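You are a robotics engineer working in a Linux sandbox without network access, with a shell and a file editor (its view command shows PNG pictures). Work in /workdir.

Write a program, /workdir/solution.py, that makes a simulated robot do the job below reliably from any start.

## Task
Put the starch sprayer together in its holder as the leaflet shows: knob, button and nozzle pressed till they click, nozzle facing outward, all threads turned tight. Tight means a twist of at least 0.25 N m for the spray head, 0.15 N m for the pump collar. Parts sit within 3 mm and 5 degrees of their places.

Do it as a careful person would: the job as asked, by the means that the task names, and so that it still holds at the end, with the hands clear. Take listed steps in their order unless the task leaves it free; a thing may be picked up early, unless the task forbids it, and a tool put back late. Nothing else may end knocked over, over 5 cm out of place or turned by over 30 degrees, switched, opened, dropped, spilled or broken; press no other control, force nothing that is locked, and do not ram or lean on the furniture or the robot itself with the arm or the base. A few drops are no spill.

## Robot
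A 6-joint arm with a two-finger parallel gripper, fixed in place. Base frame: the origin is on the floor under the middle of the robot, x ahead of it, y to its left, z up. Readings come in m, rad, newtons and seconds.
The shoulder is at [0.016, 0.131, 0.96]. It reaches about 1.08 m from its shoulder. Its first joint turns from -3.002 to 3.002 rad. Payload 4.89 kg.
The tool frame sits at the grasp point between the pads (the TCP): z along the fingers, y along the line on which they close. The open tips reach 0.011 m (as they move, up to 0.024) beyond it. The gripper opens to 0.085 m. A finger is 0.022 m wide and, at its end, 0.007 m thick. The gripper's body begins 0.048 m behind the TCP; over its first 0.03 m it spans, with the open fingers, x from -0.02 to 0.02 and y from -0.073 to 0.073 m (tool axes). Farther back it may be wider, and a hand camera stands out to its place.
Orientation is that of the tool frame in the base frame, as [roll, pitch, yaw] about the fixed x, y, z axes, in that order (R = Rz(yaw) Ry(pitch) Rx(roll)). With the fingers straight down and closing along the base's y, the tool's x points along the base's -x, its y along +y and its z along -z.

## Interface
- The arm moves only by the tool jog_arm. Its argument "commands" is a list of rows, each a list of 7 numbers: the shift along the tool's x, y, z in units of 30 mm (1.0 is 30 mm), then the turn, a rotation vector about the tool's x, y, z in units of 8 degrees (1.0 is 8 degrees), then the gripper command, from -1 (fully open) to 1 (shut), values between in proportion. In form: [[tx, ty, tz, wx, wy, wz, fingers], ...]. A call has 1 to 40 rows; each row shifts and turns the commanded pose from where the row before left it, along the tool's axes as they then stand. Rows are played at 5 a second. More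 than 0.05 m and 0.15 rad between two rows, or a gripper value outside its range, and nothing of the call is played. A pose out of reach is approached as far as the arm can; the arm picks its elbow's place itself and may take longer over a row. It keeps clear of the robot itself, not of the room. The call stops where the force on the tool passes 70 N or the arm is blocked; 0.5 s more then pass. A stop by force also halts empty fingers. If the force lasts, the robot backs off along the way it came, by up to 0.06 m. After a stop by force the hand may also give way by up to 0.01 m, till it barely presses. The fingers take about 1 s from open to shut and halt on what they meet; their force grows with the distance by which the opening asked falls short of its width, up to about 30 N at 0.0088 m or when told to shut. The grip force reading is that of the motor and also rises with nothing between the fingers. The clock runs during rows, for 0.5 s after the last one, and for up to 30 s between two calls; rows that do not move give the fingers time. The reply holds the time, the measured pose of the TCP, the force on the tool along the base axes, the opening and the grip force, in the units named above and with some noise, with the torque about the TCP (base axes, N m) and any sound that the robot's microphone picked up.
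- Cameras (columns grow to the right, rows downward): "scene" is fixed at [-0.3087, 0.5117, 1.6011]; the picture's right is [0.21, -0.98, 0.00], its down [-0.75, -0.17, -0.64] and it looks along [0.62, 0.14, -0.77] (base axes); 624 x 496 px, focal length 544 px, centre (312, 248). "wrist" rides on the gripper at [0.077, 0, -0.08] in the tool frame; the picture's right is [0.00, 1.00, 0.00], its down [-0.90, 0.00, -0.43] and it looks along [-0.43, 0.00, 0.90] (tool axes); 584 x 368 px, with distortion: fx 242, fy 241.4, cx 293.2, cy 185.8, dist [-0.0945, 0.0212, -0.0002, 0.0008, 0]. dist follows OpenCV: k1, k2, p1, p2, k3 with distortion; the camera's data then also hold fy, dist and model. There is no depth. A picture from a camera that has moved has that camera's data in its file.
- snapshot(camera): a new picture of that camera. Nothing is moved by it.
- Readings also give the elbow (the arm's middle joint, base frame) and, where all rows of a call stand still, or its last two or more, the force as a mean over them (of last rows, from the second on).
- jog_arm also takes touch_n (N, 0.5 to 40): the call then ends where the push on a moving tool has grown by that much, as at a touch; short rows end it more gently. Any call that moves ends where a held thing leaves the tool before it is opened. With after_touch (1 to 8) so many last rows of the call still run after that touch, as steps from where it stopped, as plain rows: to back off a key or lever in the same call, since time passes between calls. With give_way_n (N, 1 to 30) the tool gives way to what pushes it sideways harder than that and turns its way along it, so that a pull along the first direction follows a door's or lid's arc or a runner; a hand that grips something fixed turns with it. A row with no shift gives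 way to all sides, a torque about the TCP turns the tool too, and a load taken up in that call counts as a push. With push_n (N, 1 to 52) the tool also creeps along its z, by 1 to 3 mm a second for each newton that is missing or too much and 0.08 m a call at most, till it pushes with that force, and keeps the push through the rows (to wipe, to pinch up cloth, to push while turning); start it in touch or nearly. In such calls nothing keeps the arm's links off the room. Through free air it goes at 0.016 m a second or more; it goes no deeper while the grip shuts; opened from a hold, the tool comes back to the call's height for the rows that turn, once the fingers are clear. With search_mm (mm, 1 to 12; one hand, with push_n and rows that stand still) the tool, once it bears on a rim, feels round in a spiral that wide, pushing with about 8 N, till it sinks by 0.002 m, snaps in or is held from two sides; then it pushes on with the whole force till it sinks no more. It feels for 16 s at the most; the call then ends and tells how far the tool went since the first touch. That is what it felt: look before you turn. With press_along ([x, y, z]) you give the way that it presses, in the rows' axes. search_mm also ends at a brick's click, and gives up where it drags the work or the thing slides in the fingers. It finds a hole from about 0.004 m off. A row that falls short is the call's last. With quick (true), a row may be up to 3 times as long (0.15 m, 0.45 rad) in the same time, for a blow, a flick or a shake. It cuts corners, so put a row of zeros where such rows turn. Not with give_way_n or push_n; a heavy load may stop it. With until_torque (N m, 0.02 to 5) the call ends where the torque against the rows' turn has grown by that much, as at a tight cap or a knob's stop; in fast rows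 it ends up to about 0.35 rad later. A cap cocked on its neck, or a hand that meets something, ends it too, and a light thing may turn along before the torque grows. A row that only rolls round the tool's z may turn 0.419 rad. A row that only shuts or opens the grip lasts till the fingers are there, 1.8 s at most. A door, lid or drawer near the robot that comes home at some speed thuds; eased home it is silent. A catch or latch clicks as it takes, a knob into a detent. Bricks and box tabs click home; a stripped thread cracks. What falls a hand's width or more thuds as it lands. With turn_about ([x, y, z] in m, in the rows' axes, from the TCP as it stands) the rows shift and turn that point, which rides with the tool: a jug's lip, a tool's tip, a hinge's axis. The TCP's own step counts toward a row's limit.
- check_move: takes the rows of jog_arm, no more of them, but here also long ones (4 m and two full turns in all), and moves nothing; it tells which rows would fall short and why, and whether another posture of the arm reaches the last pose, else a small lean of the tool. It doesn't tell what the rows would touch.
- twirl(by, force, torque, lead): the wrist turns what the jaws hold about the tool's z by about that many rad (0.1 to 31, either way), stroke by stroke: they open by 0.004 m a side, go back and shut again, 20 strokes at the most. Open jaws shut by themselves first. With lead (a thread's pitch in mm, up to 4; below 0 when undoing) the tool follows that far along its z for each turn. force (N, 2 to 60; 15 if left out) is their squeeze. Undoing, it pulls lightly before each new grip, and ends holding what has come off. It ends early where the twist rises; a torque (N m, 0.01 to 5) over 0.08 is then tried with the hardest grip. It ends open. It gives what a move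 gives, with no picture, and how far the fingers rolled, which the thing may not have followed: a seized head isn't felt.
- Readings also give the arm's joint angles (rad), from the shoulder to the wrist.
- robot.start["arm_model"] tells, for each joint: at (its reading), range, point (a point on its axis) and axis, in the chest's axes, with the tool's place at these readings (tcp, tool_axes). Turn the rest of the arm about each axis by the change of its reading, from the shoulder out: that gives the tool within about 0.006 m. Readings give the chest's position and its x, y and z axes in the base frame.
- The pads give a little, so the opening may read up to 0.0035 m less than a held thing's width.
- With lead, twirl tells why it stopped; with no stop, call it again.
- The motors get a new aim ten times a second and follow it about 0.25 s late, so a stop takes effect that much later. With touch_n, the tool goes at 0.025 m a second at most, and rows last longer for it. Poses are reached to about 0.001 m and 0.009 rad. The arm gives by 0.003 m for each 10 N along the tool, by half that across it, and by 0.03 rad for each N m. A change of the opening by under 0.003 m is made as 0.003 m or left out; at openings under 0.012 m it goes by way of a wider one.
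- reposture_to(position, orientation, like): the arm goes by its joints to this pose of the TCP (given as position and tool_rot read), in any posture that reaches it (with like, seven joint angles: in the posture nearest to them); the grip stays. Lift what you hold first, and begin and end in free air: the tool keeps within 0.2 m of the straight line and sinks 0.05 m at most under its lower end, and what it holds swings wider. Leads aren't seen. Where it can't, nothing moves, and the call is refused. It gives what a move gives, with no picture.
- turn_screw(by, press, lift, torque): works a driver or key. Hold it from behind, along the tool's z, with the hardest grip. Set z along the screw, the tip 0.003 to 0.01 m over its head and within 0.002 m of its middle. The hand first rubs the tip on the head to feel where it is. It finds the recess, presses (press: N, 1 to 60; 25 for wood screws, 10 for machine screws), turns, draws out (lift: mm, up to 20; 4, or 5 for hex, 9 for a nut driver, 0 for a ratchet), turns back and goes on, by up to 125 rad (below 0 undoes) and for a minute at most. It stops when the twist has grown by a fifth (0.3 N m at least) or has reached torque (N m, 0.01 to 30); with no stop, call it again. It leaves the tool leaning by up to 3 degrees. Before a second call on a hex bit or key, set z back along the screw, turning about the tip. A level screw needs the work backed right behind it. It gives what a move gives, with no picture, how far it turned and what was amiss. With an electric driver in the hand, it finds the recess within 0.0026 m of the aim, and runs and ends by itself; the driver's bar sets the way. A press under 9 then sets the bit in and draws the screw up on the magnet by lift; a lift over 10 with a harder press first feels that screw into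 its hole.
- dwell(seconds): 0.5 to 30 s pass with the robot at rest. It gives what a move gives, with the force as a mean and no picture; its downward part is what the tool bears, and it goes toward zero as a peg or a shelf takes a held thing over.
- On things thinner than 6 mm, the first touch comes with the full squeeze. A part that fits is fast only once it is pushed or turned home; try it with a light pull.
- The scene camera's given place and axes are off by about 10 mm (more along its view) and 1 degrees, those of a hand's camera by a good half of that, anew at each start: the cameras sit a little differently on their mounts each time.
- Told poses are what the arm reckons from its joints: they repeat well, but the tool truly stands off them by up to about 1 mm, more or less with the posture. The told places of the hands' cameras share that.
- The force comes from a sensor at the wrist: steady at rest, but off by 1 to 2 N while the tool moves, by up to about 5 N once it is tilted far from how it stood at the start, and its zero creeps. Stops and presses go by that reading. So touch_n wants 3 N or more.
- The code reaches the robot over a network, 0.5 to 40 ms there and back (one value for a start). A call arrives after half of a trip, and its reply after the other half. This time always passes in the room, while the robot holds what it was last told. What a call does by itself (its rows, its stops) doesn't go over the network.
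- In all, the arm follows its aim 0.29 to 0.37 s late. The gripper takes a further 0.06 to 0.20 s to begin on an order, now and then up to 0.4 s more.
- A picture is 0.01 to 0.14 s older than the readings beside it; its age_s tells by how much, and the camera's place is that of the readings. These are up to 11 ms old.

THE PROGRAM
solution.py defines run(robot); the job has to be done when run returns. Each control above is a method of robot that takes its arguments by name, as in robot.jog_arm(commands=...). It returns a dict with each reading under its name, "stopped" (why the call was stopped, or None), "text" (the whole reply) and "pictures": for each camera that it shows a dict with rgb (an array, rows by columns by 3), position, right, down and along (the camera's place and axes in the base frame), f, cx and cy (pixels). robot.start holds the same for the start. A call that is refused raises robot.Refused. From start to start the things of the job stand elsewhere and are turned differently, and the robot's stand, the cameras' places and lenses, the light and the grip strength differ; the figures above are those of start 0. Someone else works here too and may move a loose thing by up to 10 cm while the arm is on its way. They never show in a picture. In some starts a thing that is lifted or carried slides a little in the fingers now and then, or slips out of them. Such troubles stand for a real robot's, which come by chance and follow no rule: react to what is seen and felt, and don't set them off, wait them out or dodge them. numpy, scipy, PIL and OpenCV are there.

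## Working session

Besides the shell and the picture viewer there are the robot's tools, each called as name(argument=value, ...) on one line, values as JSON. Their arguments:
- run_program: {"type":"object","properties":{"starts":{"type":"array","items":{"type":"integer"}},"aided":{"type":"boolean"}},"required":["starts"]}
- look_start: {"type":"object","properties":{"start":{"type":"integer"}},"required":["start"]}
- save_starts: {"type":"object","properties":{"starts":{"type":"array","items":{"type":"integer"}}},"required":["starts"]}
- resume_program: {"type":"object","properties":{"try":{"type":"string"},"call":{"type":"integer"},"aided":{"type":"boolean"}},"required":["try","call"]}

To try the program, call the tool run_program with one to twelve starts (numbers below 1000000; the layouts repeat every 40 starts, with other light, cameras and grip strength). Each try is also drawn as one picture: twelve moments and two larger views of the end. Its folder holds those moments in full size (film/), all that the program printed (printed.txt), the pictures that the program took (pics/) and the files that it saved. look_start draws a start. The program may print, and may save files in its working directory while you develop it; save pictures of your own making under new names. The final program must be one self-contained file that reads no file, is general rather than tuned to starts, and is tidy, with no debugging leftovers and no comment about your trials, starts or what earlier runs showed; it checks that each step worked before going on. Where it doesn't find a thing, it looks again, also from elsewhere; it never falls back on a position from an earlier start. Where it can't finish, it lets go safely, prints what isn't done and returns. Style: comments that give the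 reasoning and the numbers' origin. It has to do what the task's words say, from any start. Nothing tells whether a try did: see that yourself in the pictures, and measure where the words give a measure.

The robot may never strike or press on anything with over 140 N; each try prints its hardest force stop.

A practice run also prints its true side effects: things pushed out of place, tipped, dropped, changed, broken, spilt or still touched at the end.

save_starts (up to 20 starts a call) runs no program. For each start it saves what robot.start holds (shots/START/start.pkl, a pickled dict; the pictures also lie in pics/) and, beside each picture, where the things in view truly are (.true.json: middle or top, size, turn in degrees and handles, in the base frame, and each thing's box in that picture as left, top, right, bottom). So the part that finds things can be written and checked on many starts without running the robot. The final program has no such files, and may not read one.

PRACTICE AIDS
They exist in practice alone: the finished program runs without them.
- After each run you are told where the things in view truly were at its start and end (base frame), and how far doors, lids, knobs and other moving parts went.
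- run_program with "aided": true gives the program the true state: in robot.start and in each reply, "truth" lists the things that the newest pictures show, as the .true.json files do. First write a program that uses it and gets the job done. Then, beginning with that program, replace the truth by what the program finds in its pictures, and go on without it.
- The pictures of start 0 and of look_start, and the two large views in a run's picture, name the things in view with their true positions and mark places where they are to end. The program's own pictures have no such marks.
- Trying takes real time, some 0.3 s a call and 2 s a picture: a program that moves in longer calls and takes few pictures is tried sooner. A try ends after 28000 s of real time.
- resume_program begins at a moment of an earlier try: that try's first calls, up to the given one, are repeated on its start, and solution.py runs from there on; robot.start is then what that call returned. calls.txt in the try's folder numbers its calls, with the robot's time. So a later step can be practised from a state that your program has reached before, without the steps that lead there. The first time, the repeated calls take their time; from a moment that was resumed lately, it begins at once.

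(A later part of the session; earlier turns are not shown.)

```bash
cd /workdir; cat src/60* 
```

```text
# ---------------------------------------------------------------- looking and moving about

def standing(x, y, z, towards, tilt=0):
    """Tool pose with the fingers down and the camera towards that bearing; a positive tilt lowers the camera."""
    return pose((x, y, z), towards * DEG * UP) @ DOWN @ about("y", -tilt * DEG)


# Together the high views show every corner of the bench past the rack and the bottle. The low ones, with their
# slant, pin the camera's mount down.
HIGH_VIEWS = [standing(*v) for v in ((0, -170, 250, -90), (-40, 40, 250, -90), (110, 100, 230, 0, -18),
                                     (120, -90, 240, -20, -5), (-150, -60, 240, -170, 10), (-110, 110, 250, 160, -10))]
LOW_VIEWS = [standing(*v) for v in ((-50, -30, 165, -150, -25), (0, 30, 175, -90, 25), (10, -40, 170, -60, -25))]
HOME = standing(-40, -20, 280, -90)
OVER_ALL = 125  # clears the tallest loose part, wherever it may stand
PLAUSIBLE = 0.2  # edge support times colour support: true matches give over 0.3, chance ones rarely over 0.2


class Cell:
    """What is known of the bench, and the ways to look at it and move over it."""

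    def __init__(self, robot):
        self.robot, self.arm = robot, Arm(robot)
        self.mount, self.gain = HERE, 1.0
        self.places = {FIXTURE: HERE, BOTTLE: HERE, ROOM: HERE, LEAFLET: pose((20, 170, 0))}
        self.done = []  # the parts that are fitted
        self.unsure = set()  # parts that may lie any way up
        # Where to look first for a part: later, where it was taken from and where it was going.
        self.likeliest = {part: [] for part in PARTS}
        self.likeliest[PLUNGER] = [stood(hole.at, PLUNGER.stands) for hole in RACK_HOLES]
        self.views = []  # since anything last changed on the bench
        self.held, self.grip, self.width = None, HERE, 0.0  # the part in the hand, its pose there, the opening on it
        self.random = np.random.default_rng(0)

    def things(self, *but):
        return [(shape, T) for shape, T in self.places.items() if shape not in but]

    def loose(self):
        return [part for part in PARTS if part not in self.done and part is not self.held]

    # -- moving

    def route(self, goal):
        """Stops on a clear way to the goal: straight up, across, and straight down."""
        arm, start, things = self.arm, self.arm.tool, self.things()
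        load = carry(self.grip, self.held.skin) if self.held else np.zeros((0, 3))
        reach = np.vstack([hand_balls(arm.opening)[0], load])
        hang = max(T[2, 3] - carry(T, reach)[:, 2].min() for T in (start, goal))
        least = min(4, *arm.gap(np.array([start, goal]), arm.opening, things, load)) - 1

        def cost(stops):
            poses = np.concatenate([arm.between(a, b, 10, 0.08) for a, b in zip([start] + stops, stops)])
            gaps = arm.gap(poses, arm.opening, things, load)
            return len(poses) + np.sum((15 - gaps).clip(min=0) ** 2) / 10 + 1e6 * (gaps.min() < least)

        def plain():
            for height in OVER_ALL + hang + np.array([0, 35, 80, 130]):
                a, b = (raised(T, max(0, height - T[2, 3])) for T in (start, goal))
                across = pose(b[:3, 3] - a[:3, 3])
                yield from ([a, *via, b, goal] for via in ([], [across @ a], [inverse(across) @ b], [HOME]))

        def roundabout():  # near the end of its reach the arm can rise only by drawing in
            inward = unit(carry(inverse(arm.bench), SHOULDER[None])[0] * (1, 1, 0))
            for k in range(80):
                a, b = (pose(self.random.choice([0, 40, 90]) * inward + self.random.uniform(0, 180) * UP) @ T
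                        for T in (start, goal))
                via = standing(*self.random.uniform((-200, -300, OVER_ALL + hang, -180, -40), (150, 80, 380, 180, 40)))
                yield [a, via, b, goal]

        for ways in (plain, roundabout):
            options = list(ways())
            costs = [cost(stops) for stops in options]
            if min(costs) < 1e6:
                return options[np.argmin(costs)]
        return None

    def slipped(self):
        """Raises if the jaws have closed in on where the held part was."""
        if self.held and self.arm.opening < self.width - 0.5 * SQUEEZE:
            part, self.held = self.held, None
            self.lose(part)
            self.arm.note(self.robot.dwell(seconds=3))  # till it has stopped rolling
            self.views = []
            raise Trouble(f"the {part.name} left the fingers")

    def move(self, goal, step=40.0, **options):
        """Straight to the goal. False if a touch that was asked for ended the move."""
        for _ in range(4):
            arrived = self.arm.line(goal, step, **options)
            if "held thing" in self.arm.stopped:  # it may only have slid: see whether the jaws close in
                self.arm.shift((0, 0, 0), rest=4)
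                self.slipped()
                continue
            self.slipped()
            if arrived or "touch_n" in options:
                return arrived
            break
        raise Trouble(f"the arm stopped: {self.arm.stopped}")

    def travel(self, goal):
        stops = self.route(goal)
        if stops is None:
            raise Trouble("no clear way for the arm")
        for stop in stops:
            if length(stop[:3, 3] - self.arm.tool[:3, 3]) > 2 or angle_between(stop, self.arm.tool) > 1.5 * DEG:
                self.move(stop)

    def can_visit(self, T, margin):
        return self.arm.gap(T[None], self.arm.opening, self.things())[0] > margin and self.route(T) is not None

    # -- looking

    def picture(self):
        self.arm.shift((0, 0, 0), rest=1)  # a picture may be 0.14 s older than the pose told with it
        return self.robot.snapshot(camera="wrist")["pictures"]["wrist"], self.arm.told, self.arm.opening

    def view(self, picture, told, opening):
        back = inverse(self.arm.bench)
        return View(picture, back @ camera_pose(picture) @ self.mount, back @ told, opening, self.gain)

    def look(self):
        return self.view(*self.picture())

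    def tour(self, poses, margin):
        """Pictures from those of the poses that the arm can take."""
        pictures = []
        for T in poses:
            if self.can_visit(T, margin):
                self.travel(T)
                pictures.append(self.picture())
        return pictures

    def anywhere(self, count):
        low, high = (-330, -300, 150, -180, -30), (200, 130, 280, 180, 40)
        return [standing(*self.random.uniform(low, high)) for _ in range(count)]

    def look_closely(self, points, count, *but):
        """Views of the points from near by, past everything else and from well different sides."""
        arm, centre = self.arm, (points.min(0) + points.max(0)) / 2
        arm.jaws(WIDEST)
        spots = np.array([(25, 0, 40), (35, 65, 40), (35, -65, 40), (15, 0, 80), (25, 90, 80), (25, -90, 80),
                          (10, 0, 140), (10, 110, 160), (10, -110, 160)])  # in the tool frame, clear of the fingers
        turns = np.array([standing(0, 0, 0, towards, tilt) for towards in range(0, 360, 20) for tilt in (-25, 0, 25)])
        poses = (pose(centre) @ turns[:, None] @ pose(-spots)).reshape(-1, 4, 4)
        poses = poses[arm.gap(poses, WIDEST, self.things()) > 12]
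        eyes = carry(poses, LENS_AT[None])[:, 0]
        points = self.random.choice(points, 12)
        hidden = np.any([shape.hides(T, np.tile(points, (len(eyes), 1)), np.repeat(eyes, 12, 0))
                         for shape, T in self.things(*but)], 0).reshape(-1, 12).mean(1)
        size = np.ptp(points, axis=0).max()
        cost = 8 * hidden + np.abs(length(eyes - centre) - max(125, 1.4 * size)) / 50
        views = []
        while len(views) < count and cost.min(initial=np.inf) < np.inf:
            k = np.argmin(cost + 0.4 * np.abs(arm.joints(poses) - arm.joints(arm.tool)).sum(1))
            cost[k] = np.inf
            if self.route(poses[k]) is not None:
                self.travel(poses[k])
                views.append(self.look())
                apart = np.arccos(np.clip(unit(eyes - centre) @ unit(eyes[k] - centre), -1, 1))
                cost += 6 * ramp(apart, 55 * DEG, 0)
        if not views:
            raise Trouble("no place to look from")
        self.views += views
        return views

    # -- the bench

    def find_the_bench(self):
        """Places the bench frame by the scene camera, and then more nearly by the hand camera."""
        arm, picture = self.arm, self.robot.start["pictures"]["scene"]
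        for _ in range(4):
            support, bench = find_bench(View(picture, camera_pose(picture)), 1100, 180, TABLE)
            if support > 0.5:  # true matches give 0.6 to 0.9, chance ones about 0.4
                break
            # The arm may be in the way. Towards its own stand and upward it meets nothing.
            out = arm.told[:3, 3] * (1, 1, 0)
            arm.shift(40 * UP - unit(out) * np.clip(length(out) - 380, 0, 120) + 70 * np.cross(UP, unit(out)))
            picture = self.robot.snapshot(camera="scene")["pictures"]["scene"]
        else:
            raise Trouble("the holder is not in view")
        arm.bench = bench
        # The scene camera may be 70 mm out, so the hand turns only once it is well away from the wall.
        arm.shift(HOME[:3, 3] - arm.tool[:3, 3])
        arm.jaws(WIDEST)
        for T in (HOME, along("y", -60) @ HOME, along("x", -60) @ HOME):
            self.move(T)
            support, bench = find_bench(self.look(), 120, 10, 0)
            if support > 0.45:
                arm.bench = arm.bench @ bench
                return
        raise Trouble("the holder is not where the scene camera showed it")

    def calibrate(self):
        """Finds the hand camera's seat and the bench frame to about 0.5 mm, the light's cast and the leaflet."""
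        pictures = self.tour(HIGH_VIEWS, 20)
        for more in (LOW_VIEWS, self.anywhere(6), self.anywhere(6)):
            self.mount = calibrate([picture for picture, _, _ in pictures])
            for extra in (more, []):
                views = [self.view(*p) for p in pictures]
                T, seat = fit_mount(LANDMARKS, HERE, views, [(BOTTLE, HERE)], (5, 4, 3, 2, 1.5, 1, 0.7, 0.7))
                support = edge_support(LANDMARKS, T, views, [(BOTTLE, T)])[0]
                self.mount, self.arm.bench = self.mount @ seat, self.arm.bench @ stood(T, T[2, 3])
                pictures += self.tour(extra, 12)
            if support > 0.6:  # a true fit gives about 0.8
                break
        else:
            raise Trouble("the hand camera's pictures do not agree")
        self.gain = white_balance([self.view(*p) for p in pictures])
        self.views = [self.view(*p) for p in pictures]
        self.places[LEAFLET] = find_leaflet(self.views, self.things(LEAFLET, ROOM))

    # -- the parts

    def quality(self, part, T, views):
        """Edge support times colour support. Grey says nothing on a grey table, so there the edges count twice."""
        things = self.things(part)
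        edges = edge_support(part, T, views, things)[0]
        return edges * (edges if part.colour == "grey" else colour_support(part, T, views, things))

    def can_rest(self, part, T):
        """A part neither floats nor sinks into things, except into the holes that are made for it."""
        if lean(T) < 20 * DEG and any(length((T - other)[:2, 3]) < 15 for other in self.likeliest[part]):
            return True
        return abs(clearance(carry(T, part.skin), 0, self.things(part))) < 5

    def best_of(self, part, guesses, views):
        """The best quality that fits from these guesses reach, and its pose. Upright gets the benefit of doubt."""
        fits = [self.settled(part, T, views) for T in guesses]
        return max(((self.quality(part, T, views) * self.can_rest(part, T), T) for T in fits),
                   key=lambda found: found[0] * (1.1 if lean(found[1]) < 10 * DEG else 1))

    def settled(self, part, T, views):
        """The pose fitted to the views. If that stands on the bench or on the part's stand, it does so exactly."""
        things = self.things(part)
        if len(views) > 1:
            T = fit(part, T, views, things, (3, 3, 3, 8, 8, 8))
        if part is RING and lean(T) > 90 * DEG:  # it is the same either way up
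            T = T @ pose(2 * RING.middle) @ DOWN
        for height in {0, part.stands}:
            if lean(T) < 9 * DEG and abs(T[2, 3] - height) < 2.5:
                return fit(part, stood(T, height), views, things, (3, 3, 0.01, 0.01, 0.01, 8), (3, 2, 1.5, 1, 1, 0.7))
        return T if len(views) > 1 else fit(part, T, views, things, (1, 1, 0.3, 1, 1, 2))

    def search(self, part, upright):
        """Looks for the part in the views so far, first where it is likeliest, and notes a plausible place."""
        heights = [part.stands + 0.8 * part.high[2]] if upright else [5, 13, 25, 40, 82, 95, 125, 160]
        things = self.things(part)
        found = [self.best_of(part, [T], self.views) for T in self.likeliest[part]]
        for spot in likely_spots(part, self.views, things, heights, 8 if part.colour in ("black", "grey") else 3):
            if any(quality > 2 * PLAUSIBLE for quality, _ in found):
                break
            guess = pose_at(part, spot, self.views, things, upright)
            found.append(self.best_of(part, other_ways(part, guess, self.views, not upright), self.views))
        quality, T = max(found, key=lambda candidate: candidate[0], default=(0, None))
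        if quality > (1.2 if upright else 0.6) * PLAUSIBLE:  # a closer look follows on any find
            self.places[part] = T

    def take_stock(self, needed, upright=False):
        """Checks all loose parts from above and looks for those that have gone, longest for the needed one."""
        for attempt in range(4):
            if attempt or len(self.views) < 5:
                self.arm.jaws(WIDEST)
                self.views += [self.view(*p) for p in self.tour(self.anywhere(6) if attempt else HIGH_VIEWS, 12)]
            for part in self.loose():
                if part in self.places and self.gone(part, self.views):
                    self.lose(part)
            # The plainest parts first: once known, they no longer mislead the search for the others.
            for standing_only in (True, False)[not upright:]:
                for part in (TUBE, HEAD, KNOB, RING, COLLAR, NOZZLE, BUTTON, BARREL, PLUNGER):
                    if part in self.loose() and part not in self.places:
                        self.search(part, standing_only)
            if all(part in self.places for part in needed):
                return

    def lose(self, part):
        """Forgets where the part is, and which way up."""
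        self.places.pop(part, None)
        self.unsure.add(part)

    def gone(self, part, views):
        """Whether the views show the part's place well, but not the part."""
        T, things = self.places[part], self.things(part)
        views = [v for v in views if v.sees(carry(T, part.flesh), things).mean() > 0.5]
        return bool(views) and self.quality(part, self.settled(part, T, views), views) < 0.7 * PLAUSIBLE

    def track_bottle(self, views):
        """The bottle has play in its holder. Follows it, with what is fitted, by its rim or by the head."""
        anchor, shape = (HEAD, HEAD) if HEAD in self.done else (BOTTLE, RIM)
        was = self.places[anchor]
        T = fit(shape, was, views, self.things(anchor), (2, 2, 1, 0.3, 0.3, 3 * (anchor is HEAD) + 0.01))
        for thing in [BOTTLE] + self.done:
            self.places[thing] = T @ inverse(was) @ self.places[thing]

    def inspect(self, part):
        """Measures the part's pose from close by; raises if it is not there."""
        if part not in self.places:
            self.take_stock([part])
            if part not in self.places:
                raise Trouble(f"the {part.name} is nowhere to be seen")
        T = self.places[part]
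        points = carry(T, part.skin)
        on_bottle = points[:, 2].max() > 110 and np.hypot(*T[:2, 3]) < 80
        if on_bottle:
            points = points[points[:, 2] > points[:, 2].max() - 25]  # the rest may be sunk in it
        views = self.look_closely(points, 3 if part in self.unsure else 2, part)
        if on_bottle:
            self.track_bottle(views)
        unsure = part in self.unsure
        quality, T = self.best_of(part, other_ways(part, T, views, unsure), views)
        if unsure or quality < 1.5 * PLAUSIBLE:
            other = pose_at(part, points.mean(0), views, self.things(part), False)
            quality, T = self.best_of(part, [T] + other_ways(part, other, views, True), views)
        if quality < PLAUSIBLE:
            self.lose(part)
            raise Trouble(f"the {part.name} is not where it was thought to be")
        self.places[part] = T
        self.unsure.discard(part)
```

```bash
cd /workdir; cat src/70* 
```

```text
# ---------------------------------------------------------------- choosing how to take a part and put it down
# Costs have no unit: 1 is about as unwelcome as a 30 degree tilt of the hand, or 4 mm of room instead of plenty.

LIFT = 60  # with the way back along the fingers, enough to draw the plunger out of the rack


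@dataclass
class Grasp:
    tool: np.ndarray  # the tool's pose in the part's axes
    width: float
    opening: float  # of the jaws on the way in
    back: float  # the length of that way, along the fingers
    cost: float


@dataclass
class Goals:
    """Poses in which a part may be let go, what each costs, and from how high it has to be lowered there."""
    poses: np.ndarray
    costs: np.ndarray
    lowered: float


def squared(part, T):
    """A round part's pose spun so that its y axis lies level, or along the bench's if it stands on end."""
    if not part.round:
        return T
    return T @ about("z", np.arctan2(T[2, 1], T[2, 0]) if abs(T[2, 2]) < 0.999 else -heading(T) * np.sign(T[2, 2]))


def ways_to_hold(part, hold, T):
    """Tool poses in the part's axes for one hold on the part at T, cheapest first, and their costs."""
    side, tilt, bite, aside, flip = grid(np.multiply(hold.sides, DEG), np.arange(-180, 180, 10) * DEG,
                                         (3, 5, 8, 12), (0, -4, 4, -7.5, 7.5), (0, np.pi) if hold.shift else (0,))
    contact = about("z", side) @ pose((0, hold.shift, hold.height))
    G = (contact @ DOWN @ about("y", tilt) @ along("x", aside) @ along("z", bite - tip_reach(hold.width))
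         @ about("z", flip))
    slant, slope = lean(T @ G @ DOWN), np.abs((T @ G)[:, 2, 1])
    lever = length(((T @ contact)[:, :3, 3] - carry(T, part.middle[None]))[:, :2])
    costs = (np.abs(tilt) / (45 * DEG) + (np.abs(tilt) > DEG) + (slant / (35 * DEG)) ** 2 + 6 * slope + np.abs(bite - hold.bite) / 4
             + np.abs(aside) / 3 + lever / 25 + 0.5 * part.holds.index(hold))
    order = [k for k in np.argsort(costs, kind="stable") if slant[k] < 72 * DEG and slope[k] < 0.4]
    return G[order], costs[order]


def strain(arm, tools):
    """The cost of a wrist near the end of its roll."""
    return 2 * ramp(np.abs(arm.joints(tools)[..., 5]), 2.6, 3)


def workable(up):
    """Whether, with "up" lying like this in the tool's axes, the fingers neither point up nor close from below."""
    return (up[..., 2] < 0.1) & (np.abs(up[..., 1]) < 0.4)


def placing(arm, grip, width, goals, things):
    """The cheapest way to bring a part, held at `grip` in the tool frame, to one of the goals:
    its cost, the tool's pose there and the opening that lets go. None if there is none."""
    tools = goals.poses @ inverse(grip)
    slant = lean(tools @ DOWN)
    costs = goals.costs + (slant / (45 * DEG)) ** 2 + strain(arm, tools)
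    costs += 0.15 * np.abs(arm.joints(tools) - arm.joints(arm.tool)).sum(1)
    costs[~workable(tools[:, 2, :3])] = np.inf
    opening = width + 7
    checks = [(tools, width, 0.3, 0), (tools, opening, 0.3, 1), (raised(tools, goals.lowered / 2), width, 2, 1),
              (raised(tools, goals.lowered), width, 4, 1), (tools @ along("z", -30), opening, 4, 1)]
    for poses, jaws, least, weight in checks:
        left = np.flatnonzero(costs < np.inf)
        if not len(left):
            return None
        gaps = arm.gap(poses[left], jaws, things)
        costs[left] += np.where(gaps > least, weight * 2 / (np.abs(gaps) + 1), np.inf)
    best = np.argmin(costs)
    return (costs[best], tools[best], opening) if costs[best] < np.inf else None


def way_in_costs(arm, part, T, G, width, openings, back, things):
    """For each of the openings, what it costs to reach each of the grasps G, close on the part and lift it out."""
    centres, radii = hand_balls(width)
    fine = clearance(carry(G, centres), radii, [(part, HERE)]) > -1.3
    fine[fine] = arm.gap(T @ G[fine], width, things) > 1
    stages = ((0, 0), (10, 0), (back, 0), (back, 30), (back, LIFT))  # back along the fingers, then up
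    tools = np.array([raised(T @ G[fine] @ along("z", -out), up) for out, up in stages])
    load = clearance(carry(tools @ inverse(G[fine]), part.skin), 0, things)
    free = load.min(0) > load[0].clip(max=0) - 1.5  # it may touch whatever it stands on or in
    gaps = np.zeros((len(openings), len(G)))
    fine[fine] = free
    for k, opening in enumerate(openings):
        gaps[k, fine] = arm.gap(tools[:, free], opening, things + [(part, T)]).min(0)
    return np.where(gaps > 1, 4 / gaps.clip(min=1) + strain(arm, T @ G), np.inf)


def choose_grasp(arm, part, T, goals, things):
    """A cheap grasp on the part at T from which it can be brought to one of the goals, or None."""
    best, enough, ends = None, np.inf, {}
    for back, hold in ((back, hold) for back in (25, 80) for hold in part.holds):
        if best and best.back < back:
            break
        G, costs = ways_to_hold(part, hold, T)
        fits = workable(goals.poses[:, 2, :3] @ G[:, :3, :3]).any(1)
        G, costs = G[fits], costs[fits]
        for first in range(0, len(G), 72):
            if costs[first] > enough:
                break
            batch, openings = slice(first, first + 72), hold.width + np.array([18, 11, 6])
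            options = costs[batch] + way_in_costs(arm, part, T, G[batch], hold.width, openings, back, things)
            for k in np.argsort(options.min(0))[:12]:
                cost, tool = options[:, k].min(), G[first + k]
                if cost > (best.cost if best else 1e9):
                    break
                key = np.round(inverse(tool)[:3, 2 * part.round:] + 0.001, 1).tobytes()  # a round part's spin is free
                if key not in ends:
                    ends[key] = placing(arm, inverse(tool), hold.width, goals, things)
                end = ends[key]
                if end and (not best or cost + end[0] < best.cost):
                    best = Grasp(tool, hold.width, openings[np.argmin(options[:, k])], back, cost + end[0])
                    enough = costs[first + k] + 0.4 * (best.cost - costs[first + k])  # others will hardly do better
    return best


def seat(step, places):
    """Where the step's part belongs. The head starts 10 degrees round, since tight is that much over two turns on."""
    x, y, z = carry(places[step.onto], np.array([step.mouth]))[0]
    turn = {HEAD: 10 * DEG, NOZZLE: heading(places[step.onto])}.get(step.part, 0)
    return pose((x, y, z - step.depth), turn * UP)


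def seat_goals(step, places):
    lowest = 0 if step.clicks else step.rests
    height, spin = grid(np.linspace(lowest, step.loose, 14 if step.loose > lowest else 1),
                        np.arange(0, 360, 15) * DEG if step.part.round else [0])
    return Goals(raised(seat(step, places), height) @ about("z", spin), (0.6 if step.clicks else 0.2) * height,
                 step.depth + 15)


def bench_goals(part, tip, things):
    """Poses, tipped by this angle, at the roomiest spots of the bench's free front. Slanted fingers reach under a
    small part, so one that won't topple may be let go a little over the bench."""
    spots = np.column_stack(grid(np.arange(-160, 161, 20.0), np.arange(-290, -129, 20.0), [20]))
    room = clearance(spots[:, None], 0, [(shape, T) for shape, T in things if shape is not ROOM], 130)
    spots = spots[peaks(room - length(spots - (0, -220, 20)) / 10 + 50, spots, 90, 2)]
    turn, spin = grid(np.arange(0, 360, 20) * DEG, np.arange(0, 360, 10) * DEG if np.sin(tip) > 0.5 else [0])
    poses = (pose(spots)[:, None] @ about("z", turn) @ about("y", tip) @ about("z", spin) @ pose(-part.middle))
    poses = poses.reshape(-1, 4, 4)
    poses = raised(poses, -carry(poses, part.skin)[..., 2].min(1))
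    height = carry(poses, part.middle[None])[:, 0, 2]
    falls = np.array([0.0] if tip == 0 and part in (TUBE, BARREL, PLUNGER, BUTTON) else [0, 3, 6, 10])
    costs = (height - height.min()) / 4 + falls[:, None] / 3  # the lower it lies, the surer it stays
    return Goals(raised(poses, falls[:, None]).reshape(-1, 4, 4), costs.ravel(), 30)
```

```bash
cd /workdir; cat src/80*; cat dev/spy.py dev/y1.py dev/ed.py dev/show.sh
```

```text
# ---------------------------------------------------------------- the job

class Job(Cell):
    def __init__(self, robot):
        super().__init__(robot)
        self.fast = set()  # parts whose click was heard or whose tightness was felt

    # -- handling

    def approach(self, goal, step):
        """The last stretch, gently and in stages, since each stage takes out the drift of the one before.
        False if the hand or its load touched something."""
        return all(self.move(stage, step, touch_n=5) for stage in self.arm.between(self.arm.tool, goal, 22, 1))

    def back_off(self, distance=30):
        self.arm.shift(-distance * self.arm.tool[:3, 2], step=15)

    def pick(self, part, grasp):
        arm = self.arm
        self.travel(self.places[part] @ grasp.tool @ along("z", -grasp.back))
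        arm.jaws(grasp.opening)
        # Someone may have moved it while the arm was on its way.
        T, view = self.places[part], self.look()
        if view.sees(carry(T, part.flesh), self.things(part)).mean() > 0.5:
            seen = self.settled(part, T, [view])
            if self.quality(part, seen, [view]) < 0.7 * PLAUSIBLE or length(seen[:3, 3] - T[:3, 3]) > 5:
                self.views = []
                raise Trouble(f"the {part.name} is not under the hand as expected")
            T = self.places[part] = pose((seen[:3, 3] - T[:3, 3]) * (1, 1, 0)) @ T
        tool = T @ grasp.tool
        self.move(tool @ along("z", 5 - grasp.back))
        self.views = []
        if not self.approach(tool, 5) and length(tool[:3, 3] - arm.tool[:3, 3]) > 1.5:
            self.back_off(grasp.back)
            raise Trouble(f"the fingers met something on their way to the {part.name}")
        arm.jaws(max(0, grasp.width - SQUEEZE - 1))
        if not -4.5 < arm.opening - grasp.width < 2:  # the pads give by up to 3.5 mm
            width = arm.opening
            arm.jaws(grasp.opening)
            self.back_off(grasp.back)
            self.unsure.add(part)
            raise Trouble(f"the jaws shut to {width:.0f} mm on the {part.name}, not to {grasp.width:.0f} mm")
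        self.held, self.width = part, arm.opening
        self.likeliest[part].append(T)
        self.grip = inverse(arm.tool) @ self.places.pop(part)
        self.grip[1, 3] = inverse(grasp.tool)[1, 3]  # closing has centred it
        self.move(tool @ along("z", -grasp.back), 12)
        self.move(raised(tool @ along("z", -grasp.back), LIFT), 20)

    def check_grip(self):
        """Measures how the part sits in the hand: it may have slid along the pads or swung between them."""
        part, view, tool = self.held, self.look(), self.arm.tool
        pivot = tool @ along("z", tip_reach(self.width) - 5)
        x, z, swing = grid(np.arange(-6, 7, 2.0), np.arange(-4, 13, 2.0), np.r_[-12:13:3, -90:91:7.5] * DEG)
        poses = pivot @ pose(np.column_stack([x, 0 * x, z])) @ about("y", swing) @ inverse(pivot) @ tool @ self.grip
        guess = poses[np.argmax(likeness(part, poses, [view]))]
        # One picture tells depth and swing poorly, so they change only where that explains it clearly better.
        spin = 0.01 if part.round else 2
        tries = ((tool @ self.grip, (1, 0.3, 0.01, 0.01, 0.01, spin), 0), (tool @ self.grip, (2, 0.3, 2, 1, 4, spin), 0.11),
                 (guess, (2, 0.3, 2, 1, 4, spin), 0.15))
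        fits = [fit(part, T, [view], [], slack, (3, 2, 1.5, 1, 1, 0.7), tool) for T, slack, _ in tries]
        marks = [edge_support(part, T, [view], [])[0] - handicap for T, (_, _, handicap) in zip(fits, tries)]
        self.grip = inverse(tool) @ fits[np.argmax(marks)]

    def over(self, goals):
        """Brings the held part over the best of the goals. Gives the tool's pose there and the opening to let go."""
        part, plan = self.held, None
        for again in (False, True):
            plan = placing(self.arm, self.grip, self.width, goals, self.things())
            if plan is None:
                raise Trouble(f"as it sits in the hand, the {part.name} can't be put there")
            goal = plan[1] @ self.grip
            above = raised(plan[1], goals.lowered - max(0, goal[2, 3] - goals.poses[:, 2, 3].min()))
            if again and angle_between(above, self.arm.tool) < 20 * DEG:
                self.move(above)
            else:
                self.travel(above)
            if not again:
                self.check_grip()
        return plan[1:]

    def let_go(self, opening):
        part, self.held = self.held, None
        self.places[part] = self.arm.tool @ self.grip
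        self.arm.jaws(opening)
        self.back_off()
        self.views = []

    def put_down(self, goals):
        part = self.held
        tool, opening = self.over(goals)
        self.move(raised(tool, 10))
        self.approach(raised(tool, -1), 2)
        self.let_go(opening)
        self.unsure.add(part)

    def restage(self, part, may_clear=True):
        """Puts a part down where there is room, as near upright as it can be brought; or clears what is in its way."""
        T, things = self.places[part], self.things(part)
        for tip in (0, 90 * DEG, 180 * DEG):
            goals = bench_goals(part, tip, things)
            grasp = choose_grasp(self.arm, part, T, goals, things)
            if grasp:
                print(f"moving the {part.name} to a free spot")
                self.pick(part, grasp)
                self.put_down(goals)
                return
        neighbours = [other for other in self.loose() if other in self.places and other is not part and may_clear]
        for other in sorted(neighbours, key=lambda other: length(self.places[other][:3, 3] - T[:3, 3]))[:3]:
            things = self.things(part, other)
            if choose_grasp(self.arm, part, T, bench_goals(part, min(lean(T), 90 * DEG), things), things):
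                self.inspect(other)
                return self.restage(other, False)
        raise Trouble(f"the hand can't get at the {part.name}")

    def make_room(self):
        """The head, once on, overhangs the holder. Moves away the parts that it would shield."""
        built = {shape: T for shape, T in self.places.items() if shape not in self.loose()}
        for step in STEPS[len(self.done):]:
            T = self.places.get(step.part)
            if HEAD in built and T is not None and length(T[:2, 3]) < 140:
                grasp = choose_grasp(self.arm, step.part, T, seat_goals(step, built), list(built.items()))
                if grasp is None or grasp.cost > 7:
                    self.inspect(step.part)
                    self.restage(step.part)
            built[step.part] = seat(step, built)

    # -- fitting

    def push(self, limit, floor, zero):
        """Presses down in small steps till there is a click, `limit` newtons are reached or the tool is down at
        `floor`; then takes the load off again, so that the arm doesn't spring forward. True if it clicked."""
        arm, clicks = self.arm, self.arm.clicks
        while arm.clicks == clicks and arm.force[2] - zero < limit and arm.tool[2, 3] > floor:
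            arm.shift(-1.5 * UP, rest=2)
        arm.shift(UP * max(0.5, arm.force[2] - zero - 2) / STIFFNESS, rest=2)
        return arm.clicks > clicks

    def insert(self, step):
        """Lowers the held part into its place. If it catches on the rim, tries again a little to each side."""
        arm, part = self.arm, step.part
        tool, opening = self.over(seat_goals(step, self.places))
        end = (tool @ self.grip)[2, 3] - seat(step, self.places)[2, 3]  # how far over its seat it is to be let go
        arm.shift((0, 0, 0), rest=3)
        zero, clicks, short = arm.force[2], arm.clicks, step.depth
        sides = [(0, 0)] + [(radius, k * 2 * np.pi / count) for radius, count in ((1.3, 5), (2.6, 8)) for k in range(count)]
        for radius, bearing in sides:
            aim = pose((radius * np.cos(bearing), radius * np.sin(bearing), -end)) @ tool
            for _ in range(2):  # the joints stop up to a millimetre short; the second go takes that out
                self.move(raised(aim, short + 3), 8)
            self.approach(raised(aim, max(end - 1, step.rests - 2)), 1.5 if step.clicks else 3)
            short = arm.tool[2, 3] - aim[2, 3]  # of the seat
            if short < max(end, step.rests) + 2.5 or arm.clicks > clicks:
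                break
            arm.shift(4 * UP)
        else:
            arm.shift(UP * (step.depth + 10 - short), step=8)
            raise Trouble(f"the {part.name} catches {short:.0f} mm over its seat")
        if step.clicks:
            if arm.clicks > clicks or self.push(30, tool[2, 3] - (4 if end < 1 else 1), zero):
                self.fast.add(part)
        else:
            arm.shift(UP * max(0, arm.force[2] - zero - 1) / STIFFNESS)
        self.let_go(opening)
        self.places[part] = raised(seat(step, self.places), step.rests * (part not in self.fast and not step.clicks))

    def from_above(self, point, opening, beyond):
        """Brings the open or shut fingertips straight down to just over the point; gives the tool's pose at it."""
        tools = pose(point + UP * tip_reach(beyond)) @ about("z", np.arange(0, 360, 10) * DEG) @ DOWN
        gaps = self.arm.gap(raised(tools, 2), opening, self.things())
        tool = tools[np.argmin(np.abs(self.arm.joints(tools)[:, 5]) + 20 / gaps.clip(min=0.01))]
        self.arm.jaws(opening)
        self.travel(raised(tool, 25))
        return tool

    def screw(self, step):
        arm, part, hold = self.arm, step.part, step.part.holds[0]
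        T = self.places[part]
        tool = self.from_above(carry(T, np.array([[0, 0, hold.height - hold.bite]]))[0], hold.width + 12, hold.width)
        self.move(raised(tool, 20))
        if self.approach(tool, 5):
            for _ in range(3):
                arm.twirl(by=2 * np.pi * (step.rests / step.pitch + 0.5), force=20, torque=step.torque, lead=step.pitch)
                if "torque" in arm.stopped:
                    self.fast.add(part)
                    break
            self.places[part] = raised(T, seat(step, self.places)[2, 3] - T[2, 3])
        arm.jaws(hold.width + 14)
        self.back_off()

    def press(self, step):
        """Presses a part that is already started with the shut fingertips."""
        arm, part = self.arm, step.part
        opening = 16 if part in (TUBE, RING) else 0  # to span their bores
        tool = self.from_above(carry(self.places[part], np.array([[0, 0, part.high[2]]]))[0], opening, opening)
        self.move(raised(tool, 6))
        arm.shift((0, 0, 0), rest=3)
        zero = arm.force[2]
        self.approach(raised(tool, -1), 1.5)
        if self.push(38 if step.clicks else 10, tool[2, 3] - step.depth - 4, zero):
            self.fast.add(part)
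        self.back_off()
        self.places[part] = raised(self.places[part], seat(step, self.places)[2, 3] - self.places[part][2, 3])

    def misfit(self, step):
        """How far the part is from its seat: sideways at the mouth, upward, and its lean."""
        T, home = self.places[step.part], seat(step, self.places)
        mouth = np.array([[0, 0, min(step.depth, step.part.high[2])]])
        off = (carry(T, mouth) - carry(home, mouth))[0]
        return length(off[:2]), off[2], lean(T)

    def advance(self, step):
        """Looks at the step's part and does the next thing that it needs. True once it is fitted."""
        part = step.part
        self.inspect(part)
        aside, high, tilt = self.misfit(step)
        if aside < 4 and -4 < high < max(step.rests, step.loose) + 3 and tilt < 15 * DEG:
            needs_force = step.clicks or step.pitch
            # A part that goes in by its own weight is either home or caught much higher up.
            if (part in self.fast and abs(high) < 2.5 or not needs_force and high < 4) and aside < 3 and tilt < 7 * DEG:
                self.places[part] = raised(self.places[part], -high)
                return True
            self.screw(step) if step.pitch else self.press(step)
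            return False
        self.fast.discard(part)
        self.places[part] = squared(part, self.places[part])
        grasp = choose_grasp(self.arm, part, self.places[part], seat_goals(step, self.places), self.things(part))
        if grasp:
            self.likeliest[part].append(raised(seat(step, self.places), step.rests))
            self.pick(part, grasp)
            self.insert(step)
        else:
            self.restage(part)
        return False

    def recover(self, part):
        """After trouble: empties the hand gently and sees where everything is now."""
        if self.held:
            held = self.held
            for tip in (0, 90 * DEG, 180 * DEG):
                goals = bench_goals(held, tip, self.things())
                if placing(self.arm, self.grip, self.width, goals, self.things()):
                    self.put_down(goals)
                    break
        if part:
            self.take_stock([part])

    def fit_part(self, step):
        troubled = False
        for _ in range(16):
            try:
                if troubled:
                    self.recover(step.part)
                    troubled = False
                if step.part is HEAD and length(self.places.get(HEAD, HOME)[:2, 3]) > 10:
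                    self.make_room()
                if self.advance(step):
                    self.done.append(step.part)
                    print(f"the {step.part.name} is fitted")
                    return
            except Trouble as trouble:
                print(trouble)
                troubled = True
        raise Trouble(f"the {step.part.name} would not go home")

    def assemble(self):
        self.find_the_bench()
        self.calibrate()
        self.take_stock(PARTS, upright=True)
        self.track_bottle(self.look_closely(RIM.edges(HERE, UP * 500, 10)[0], 2, BOTTLE))
        for step in STEPS:
            self.fit_part(step)

    def finish(self):
        """Leaves the hand empty and clear."""
        try:
            self.recover(None)
            self.travel(HOME)
        except Trouble as trouble:
            print(trouble)


def run(robot):
    job = Job(robot)
    try:
        job.assemble()
    except (Trouble, robot.Refused) as trouble:
        print(trouble)
    job.finish()
    missing = [part.name for part in PARTS if part not in job.done]
    print("not done: " + ", ".join(missing) if missing else "the sprayer is put together")


# ======================= development harness (not part of the final program)
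import pickle as _pk, time as _tm
class Spy:
    def __init__(s, robot):
        s._r = robot; s.start = robot.start; s.Refused = robot.Refused; s.last = robot.start; s.n = 0; s.log = []; s.tag = ''; s.calls = []
        s.keep(robot.start, 'start')
    def keep(s, r, tag):
        for cam, p in r.get('pictures', {}).items():
            s.log.append(dict(n=s.n, cam=cam, tag=tag, pic={k: v for k, v in p.items() if k != 'rgb'}, truth=r.get('truth'),
                              position=s.last['position'], tool_rot=s.last['tool_rot'], opening=s.last['opening']))
    def save(s):
        _pk.dump(s.log, open('log.pkl', 'wb')); _pk.dump(s.calls, open('calls.pkl', 'wb'))
    def __getattr__(s, name):
        f = getattr(s._r, name)
        def call(**kw):
            r = f(**kw); s.n += 1
            if 'position' in r: s.last = r
            s.calls.append((s.n, name, s.tag, {k: (v if k != 'commands' else len(v)) for k, v in kw.items()}, {k: v for k, v in r.items() if k not in ('pictures', 'text')}))
            s.keep(r, s.tag)
            return r
        return call
def true_things(r): return {t['name']: t for t in r.get('truth') or []}
def true_bench(r):
    pl = true_things(r)['pump plunger']; T = pose(np.array(pl['centre']) * 1000, (0, 0, pl['yaw'] * DEG)) @ pose((150, -120, 0)); T[2, 3] = 740
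    return T
def true_places(r, bench):
    out = {}
    for part in PARTS:
        t = true_things(r).get(part.name)
        if t and t['tilt'] < 3:
            T = inverse(bench) @ pose(np.array(t['centre']) * 1000, (0, 0, t['yaw'] * DEG))
            out[part] = T @ pose((dict([(HEAD, 5.5), (NOZZLE, -4.5)]).get(part, 0), 0, -part.middle[2]))
    return out
_LOG = open('dev.txt', 'w')
def _v(T): return ' '.join('%.1f' % x for x in np.r_[T[:3, 3], Rotation.from_matrix(T[:3, :3]).as_rotvec() / DEG])
def dlog(job, *a): print('[%d %.0fs cpu%.0f]' % (job.robot.n, job.robot.last.get('time_s', 0), _tm.process_time()), *a, file=_LOG, flush=True)
def _truth(job, part):
    for e in job.robot.log[::-1][:3]:
        t = {t['name']: t for t in e['truth'] or []}.get(part if isinstance(part, str) else part.name)
        if t and 'tilt' in t:
            c = carry(inverse(job.arm.bench), 1000 * np.array([t['centre']]))[0]
            return c, t
    return None, None
def _vs(job, part, T):
    c, t = _truth(job, part)
    if c is None: return ''
    mid = part.middle + (dict([(HEAD, -5.5), (NOZZLE, 4.5)]).get(part, 0) - part.middle[0], 0, 0)
    return '| minus truth %s tilt %.0f/%s yaw %.0f/%.0f' % ((carry(T, mid[None])[0] - c).round(1), lean(T) / DEG, t['tilt'], heading(T) / DEG, wrap(t['yaw'] * DEG - heading(job.arm.bench)) / DEG)
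def _wrap(cls, name, before=None, after=None):
    f = getattr(cls, name)
    def g(self, *a, **k):
        old = self.robot.tag; self.robot.tag = name + ' ' + ' '.join(getattr(getattr(x, 'part', x), 'name', '') for x in a[:1]) if name not in ('push',) else old
        if before: before(self, *a)
        try: r = f(self, *a, **k)
        except Trouble as t: dlog(self, name, 'TROUBLE', t); raise
        finally: self.robot.tag = old
        if after: after(self, r, *a)
        return r
    setattr(cls, name, g)
_wrap(Cell, 'find_the_bench', None, lambda j, r: dlog(j, 'bench', _v(j.arm.bench)))
_wrap(Cell, 'calibrate', None, lambda j, r: dlog(j, 'calibrated', _v(j.arm.bench), 'mount', _v(j.mount), 'leaflet', _v(j.places[LEAFLET]), 'gain', j.gain.round(2)))
_wrap(Cell, 'take_stock', None, lambda j, r, *a: dlog(j, 'stock', len(j.views), *['%s:%s' % (p.name.split()[1], ('%.0f,%.0f,%.0f/%.0f' % (*j.places[p][:3, 3], lean(j.places[p]) / DEG)) if p in j.places else 'LOST') for p in j.loose() if p in j.unsure or p not in j.places or not j.done and j.robot.n < 45]))
_wrap(Cell, 'track_bottle', None, lambda j, r, *a: dlog(j, '  bottle', _v(j.places[BOTTLE]), 'true', np.round(_truth(j, 'starch bottle')[0] if _truth(j, 'starch bottle')[1] else 0, 1), *(['head', _v(j.places[HEAD])] if HEAD in j.done else [])))
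_wrap(Cell, 'inspect', None, lambda j, r, p: dlog(j, 'inspect', p.name, _v(j.places[p]), 'q %.2f' % j.quality(p, j.places[p], j.views[-2:]), _vs(j, p, j.places[p])))
_wrap(Job, 'pick', lambda j, p, g: dlog(j, 'pick', p.name, 'tilt %.0f cost %.1f open %.0f w %.0f' % (lean(j.places[p] @ g.tool @ DOWN) / DEG, g.cost, g.opening, g.width)), lambda j, r, p, g: dlog(j, '  held', '%.1f' % j.width))
def _b(j): j._g = j.grip
_wrap(Job, 'check_grip', _b, lambda j, r: dlog(j, '  grip change', (carry(j.grip, j.held.middle[None]) - carry(j._g, j.held.middle[None]))[0].round(1), (Rotation.from_matrix((j.grip @ inverse(j._g))[:3, :3]).as_rotvec() / DEG).round(1), _vs(j, j.held, j.arm.tool @ j.grip)))
_wrap(Job, 'approach', None, lambda j, r, g, s: dlog(j, '  approach', r, (j.arm.tool[:3, 3] - g[:3, 3]).round(1), 'F', j.arm.force.round(1), *(['part', (j.arm.tool @ j.grip)[:3, 3].round(1)] if j.held else [])))
_wrap(Job, 'push', None, lambda j, r, *a: dlog(j, '  push', r, 'F', j.arm.force.round(1), *(['part', (j.arm.tool @ j.grip)[:3, 3].round(1)] if j.held else [])))
for _n in ('insert', 'screw', 'press', 'restage', 'put_down', 'recover'): _wrap(Job, _n, lambda j, *a, _n=_n: dlog(j, _n), None)
_tw = Arm.twirl
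def _twirl(s, **k):
    _tw(s, **k); print('   twirl', s.stopped, s.reply.get('fingers rolled'), s.reply.get('strokes'), s.reply.get('heard'), np.round(s.reply['wrist_torque'], 2), file=_LOG, flush=True)
Arm.twirl = _twirl
_look = Cell.look
def _look2(s):
    v = _look(s); s.robot.log[-1].update(camera=v.camera, tool=v.tool, gain=s.gain, places={getattr(k, 'name', n): T for n, (k, T) in enumerate(s.places.items())}, held=s.held and s.held.name, grip=s.grip); return v
Cell.look = _look2
_run = run
def run(robot):
    robot = Spy(robot)
    try: _run(robot)
    except Exception as e:
        import traceback; traceback.print_exc(file=_LOG); _LOG.flush(); print('CRASH', repr(e))
    finally: robot.save(); print('cpu %.0f s, %d calls, %d pictures' % (_tm.process_time(), robot.n, len(robot.log)))
def sub(f, a, b):
    f='/workdir/src/'+[x for x in __import__('os').listdir('/workdir/src') if x.startswith(str(f))][0] if isinstance(f,int) else f
    s=open(f).read(); assert s.count(a)==1, (f, a, s.count(a)); open(f,'w').write(s.replace(a,b))
def cut(f, start, end, new):
    f='/workdir/src/'+[x for x in __import__('os').listdir('/workdir/src') if x.startswith(str(f))][0] if isinstance(f,int) else f
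    s=open(f).read(); assert s.count(start)==1,(start,s.count(start)); a=s.index(start); b=s.index(end,a+1) if end else len(s); open(f,'w').write(s[:a]+new+s[b:])
#!/bin/bash
# show.sh RUN from to
sed 's/  */ /g; s/ cpu[0-9]*//; s/minus truth/-T/; s/pump //; s/spray //' /workdir/runs/$1/dev.txt | sed -n "${2:-1},${3:-999}p" | cut -c1-${4:-150}
```

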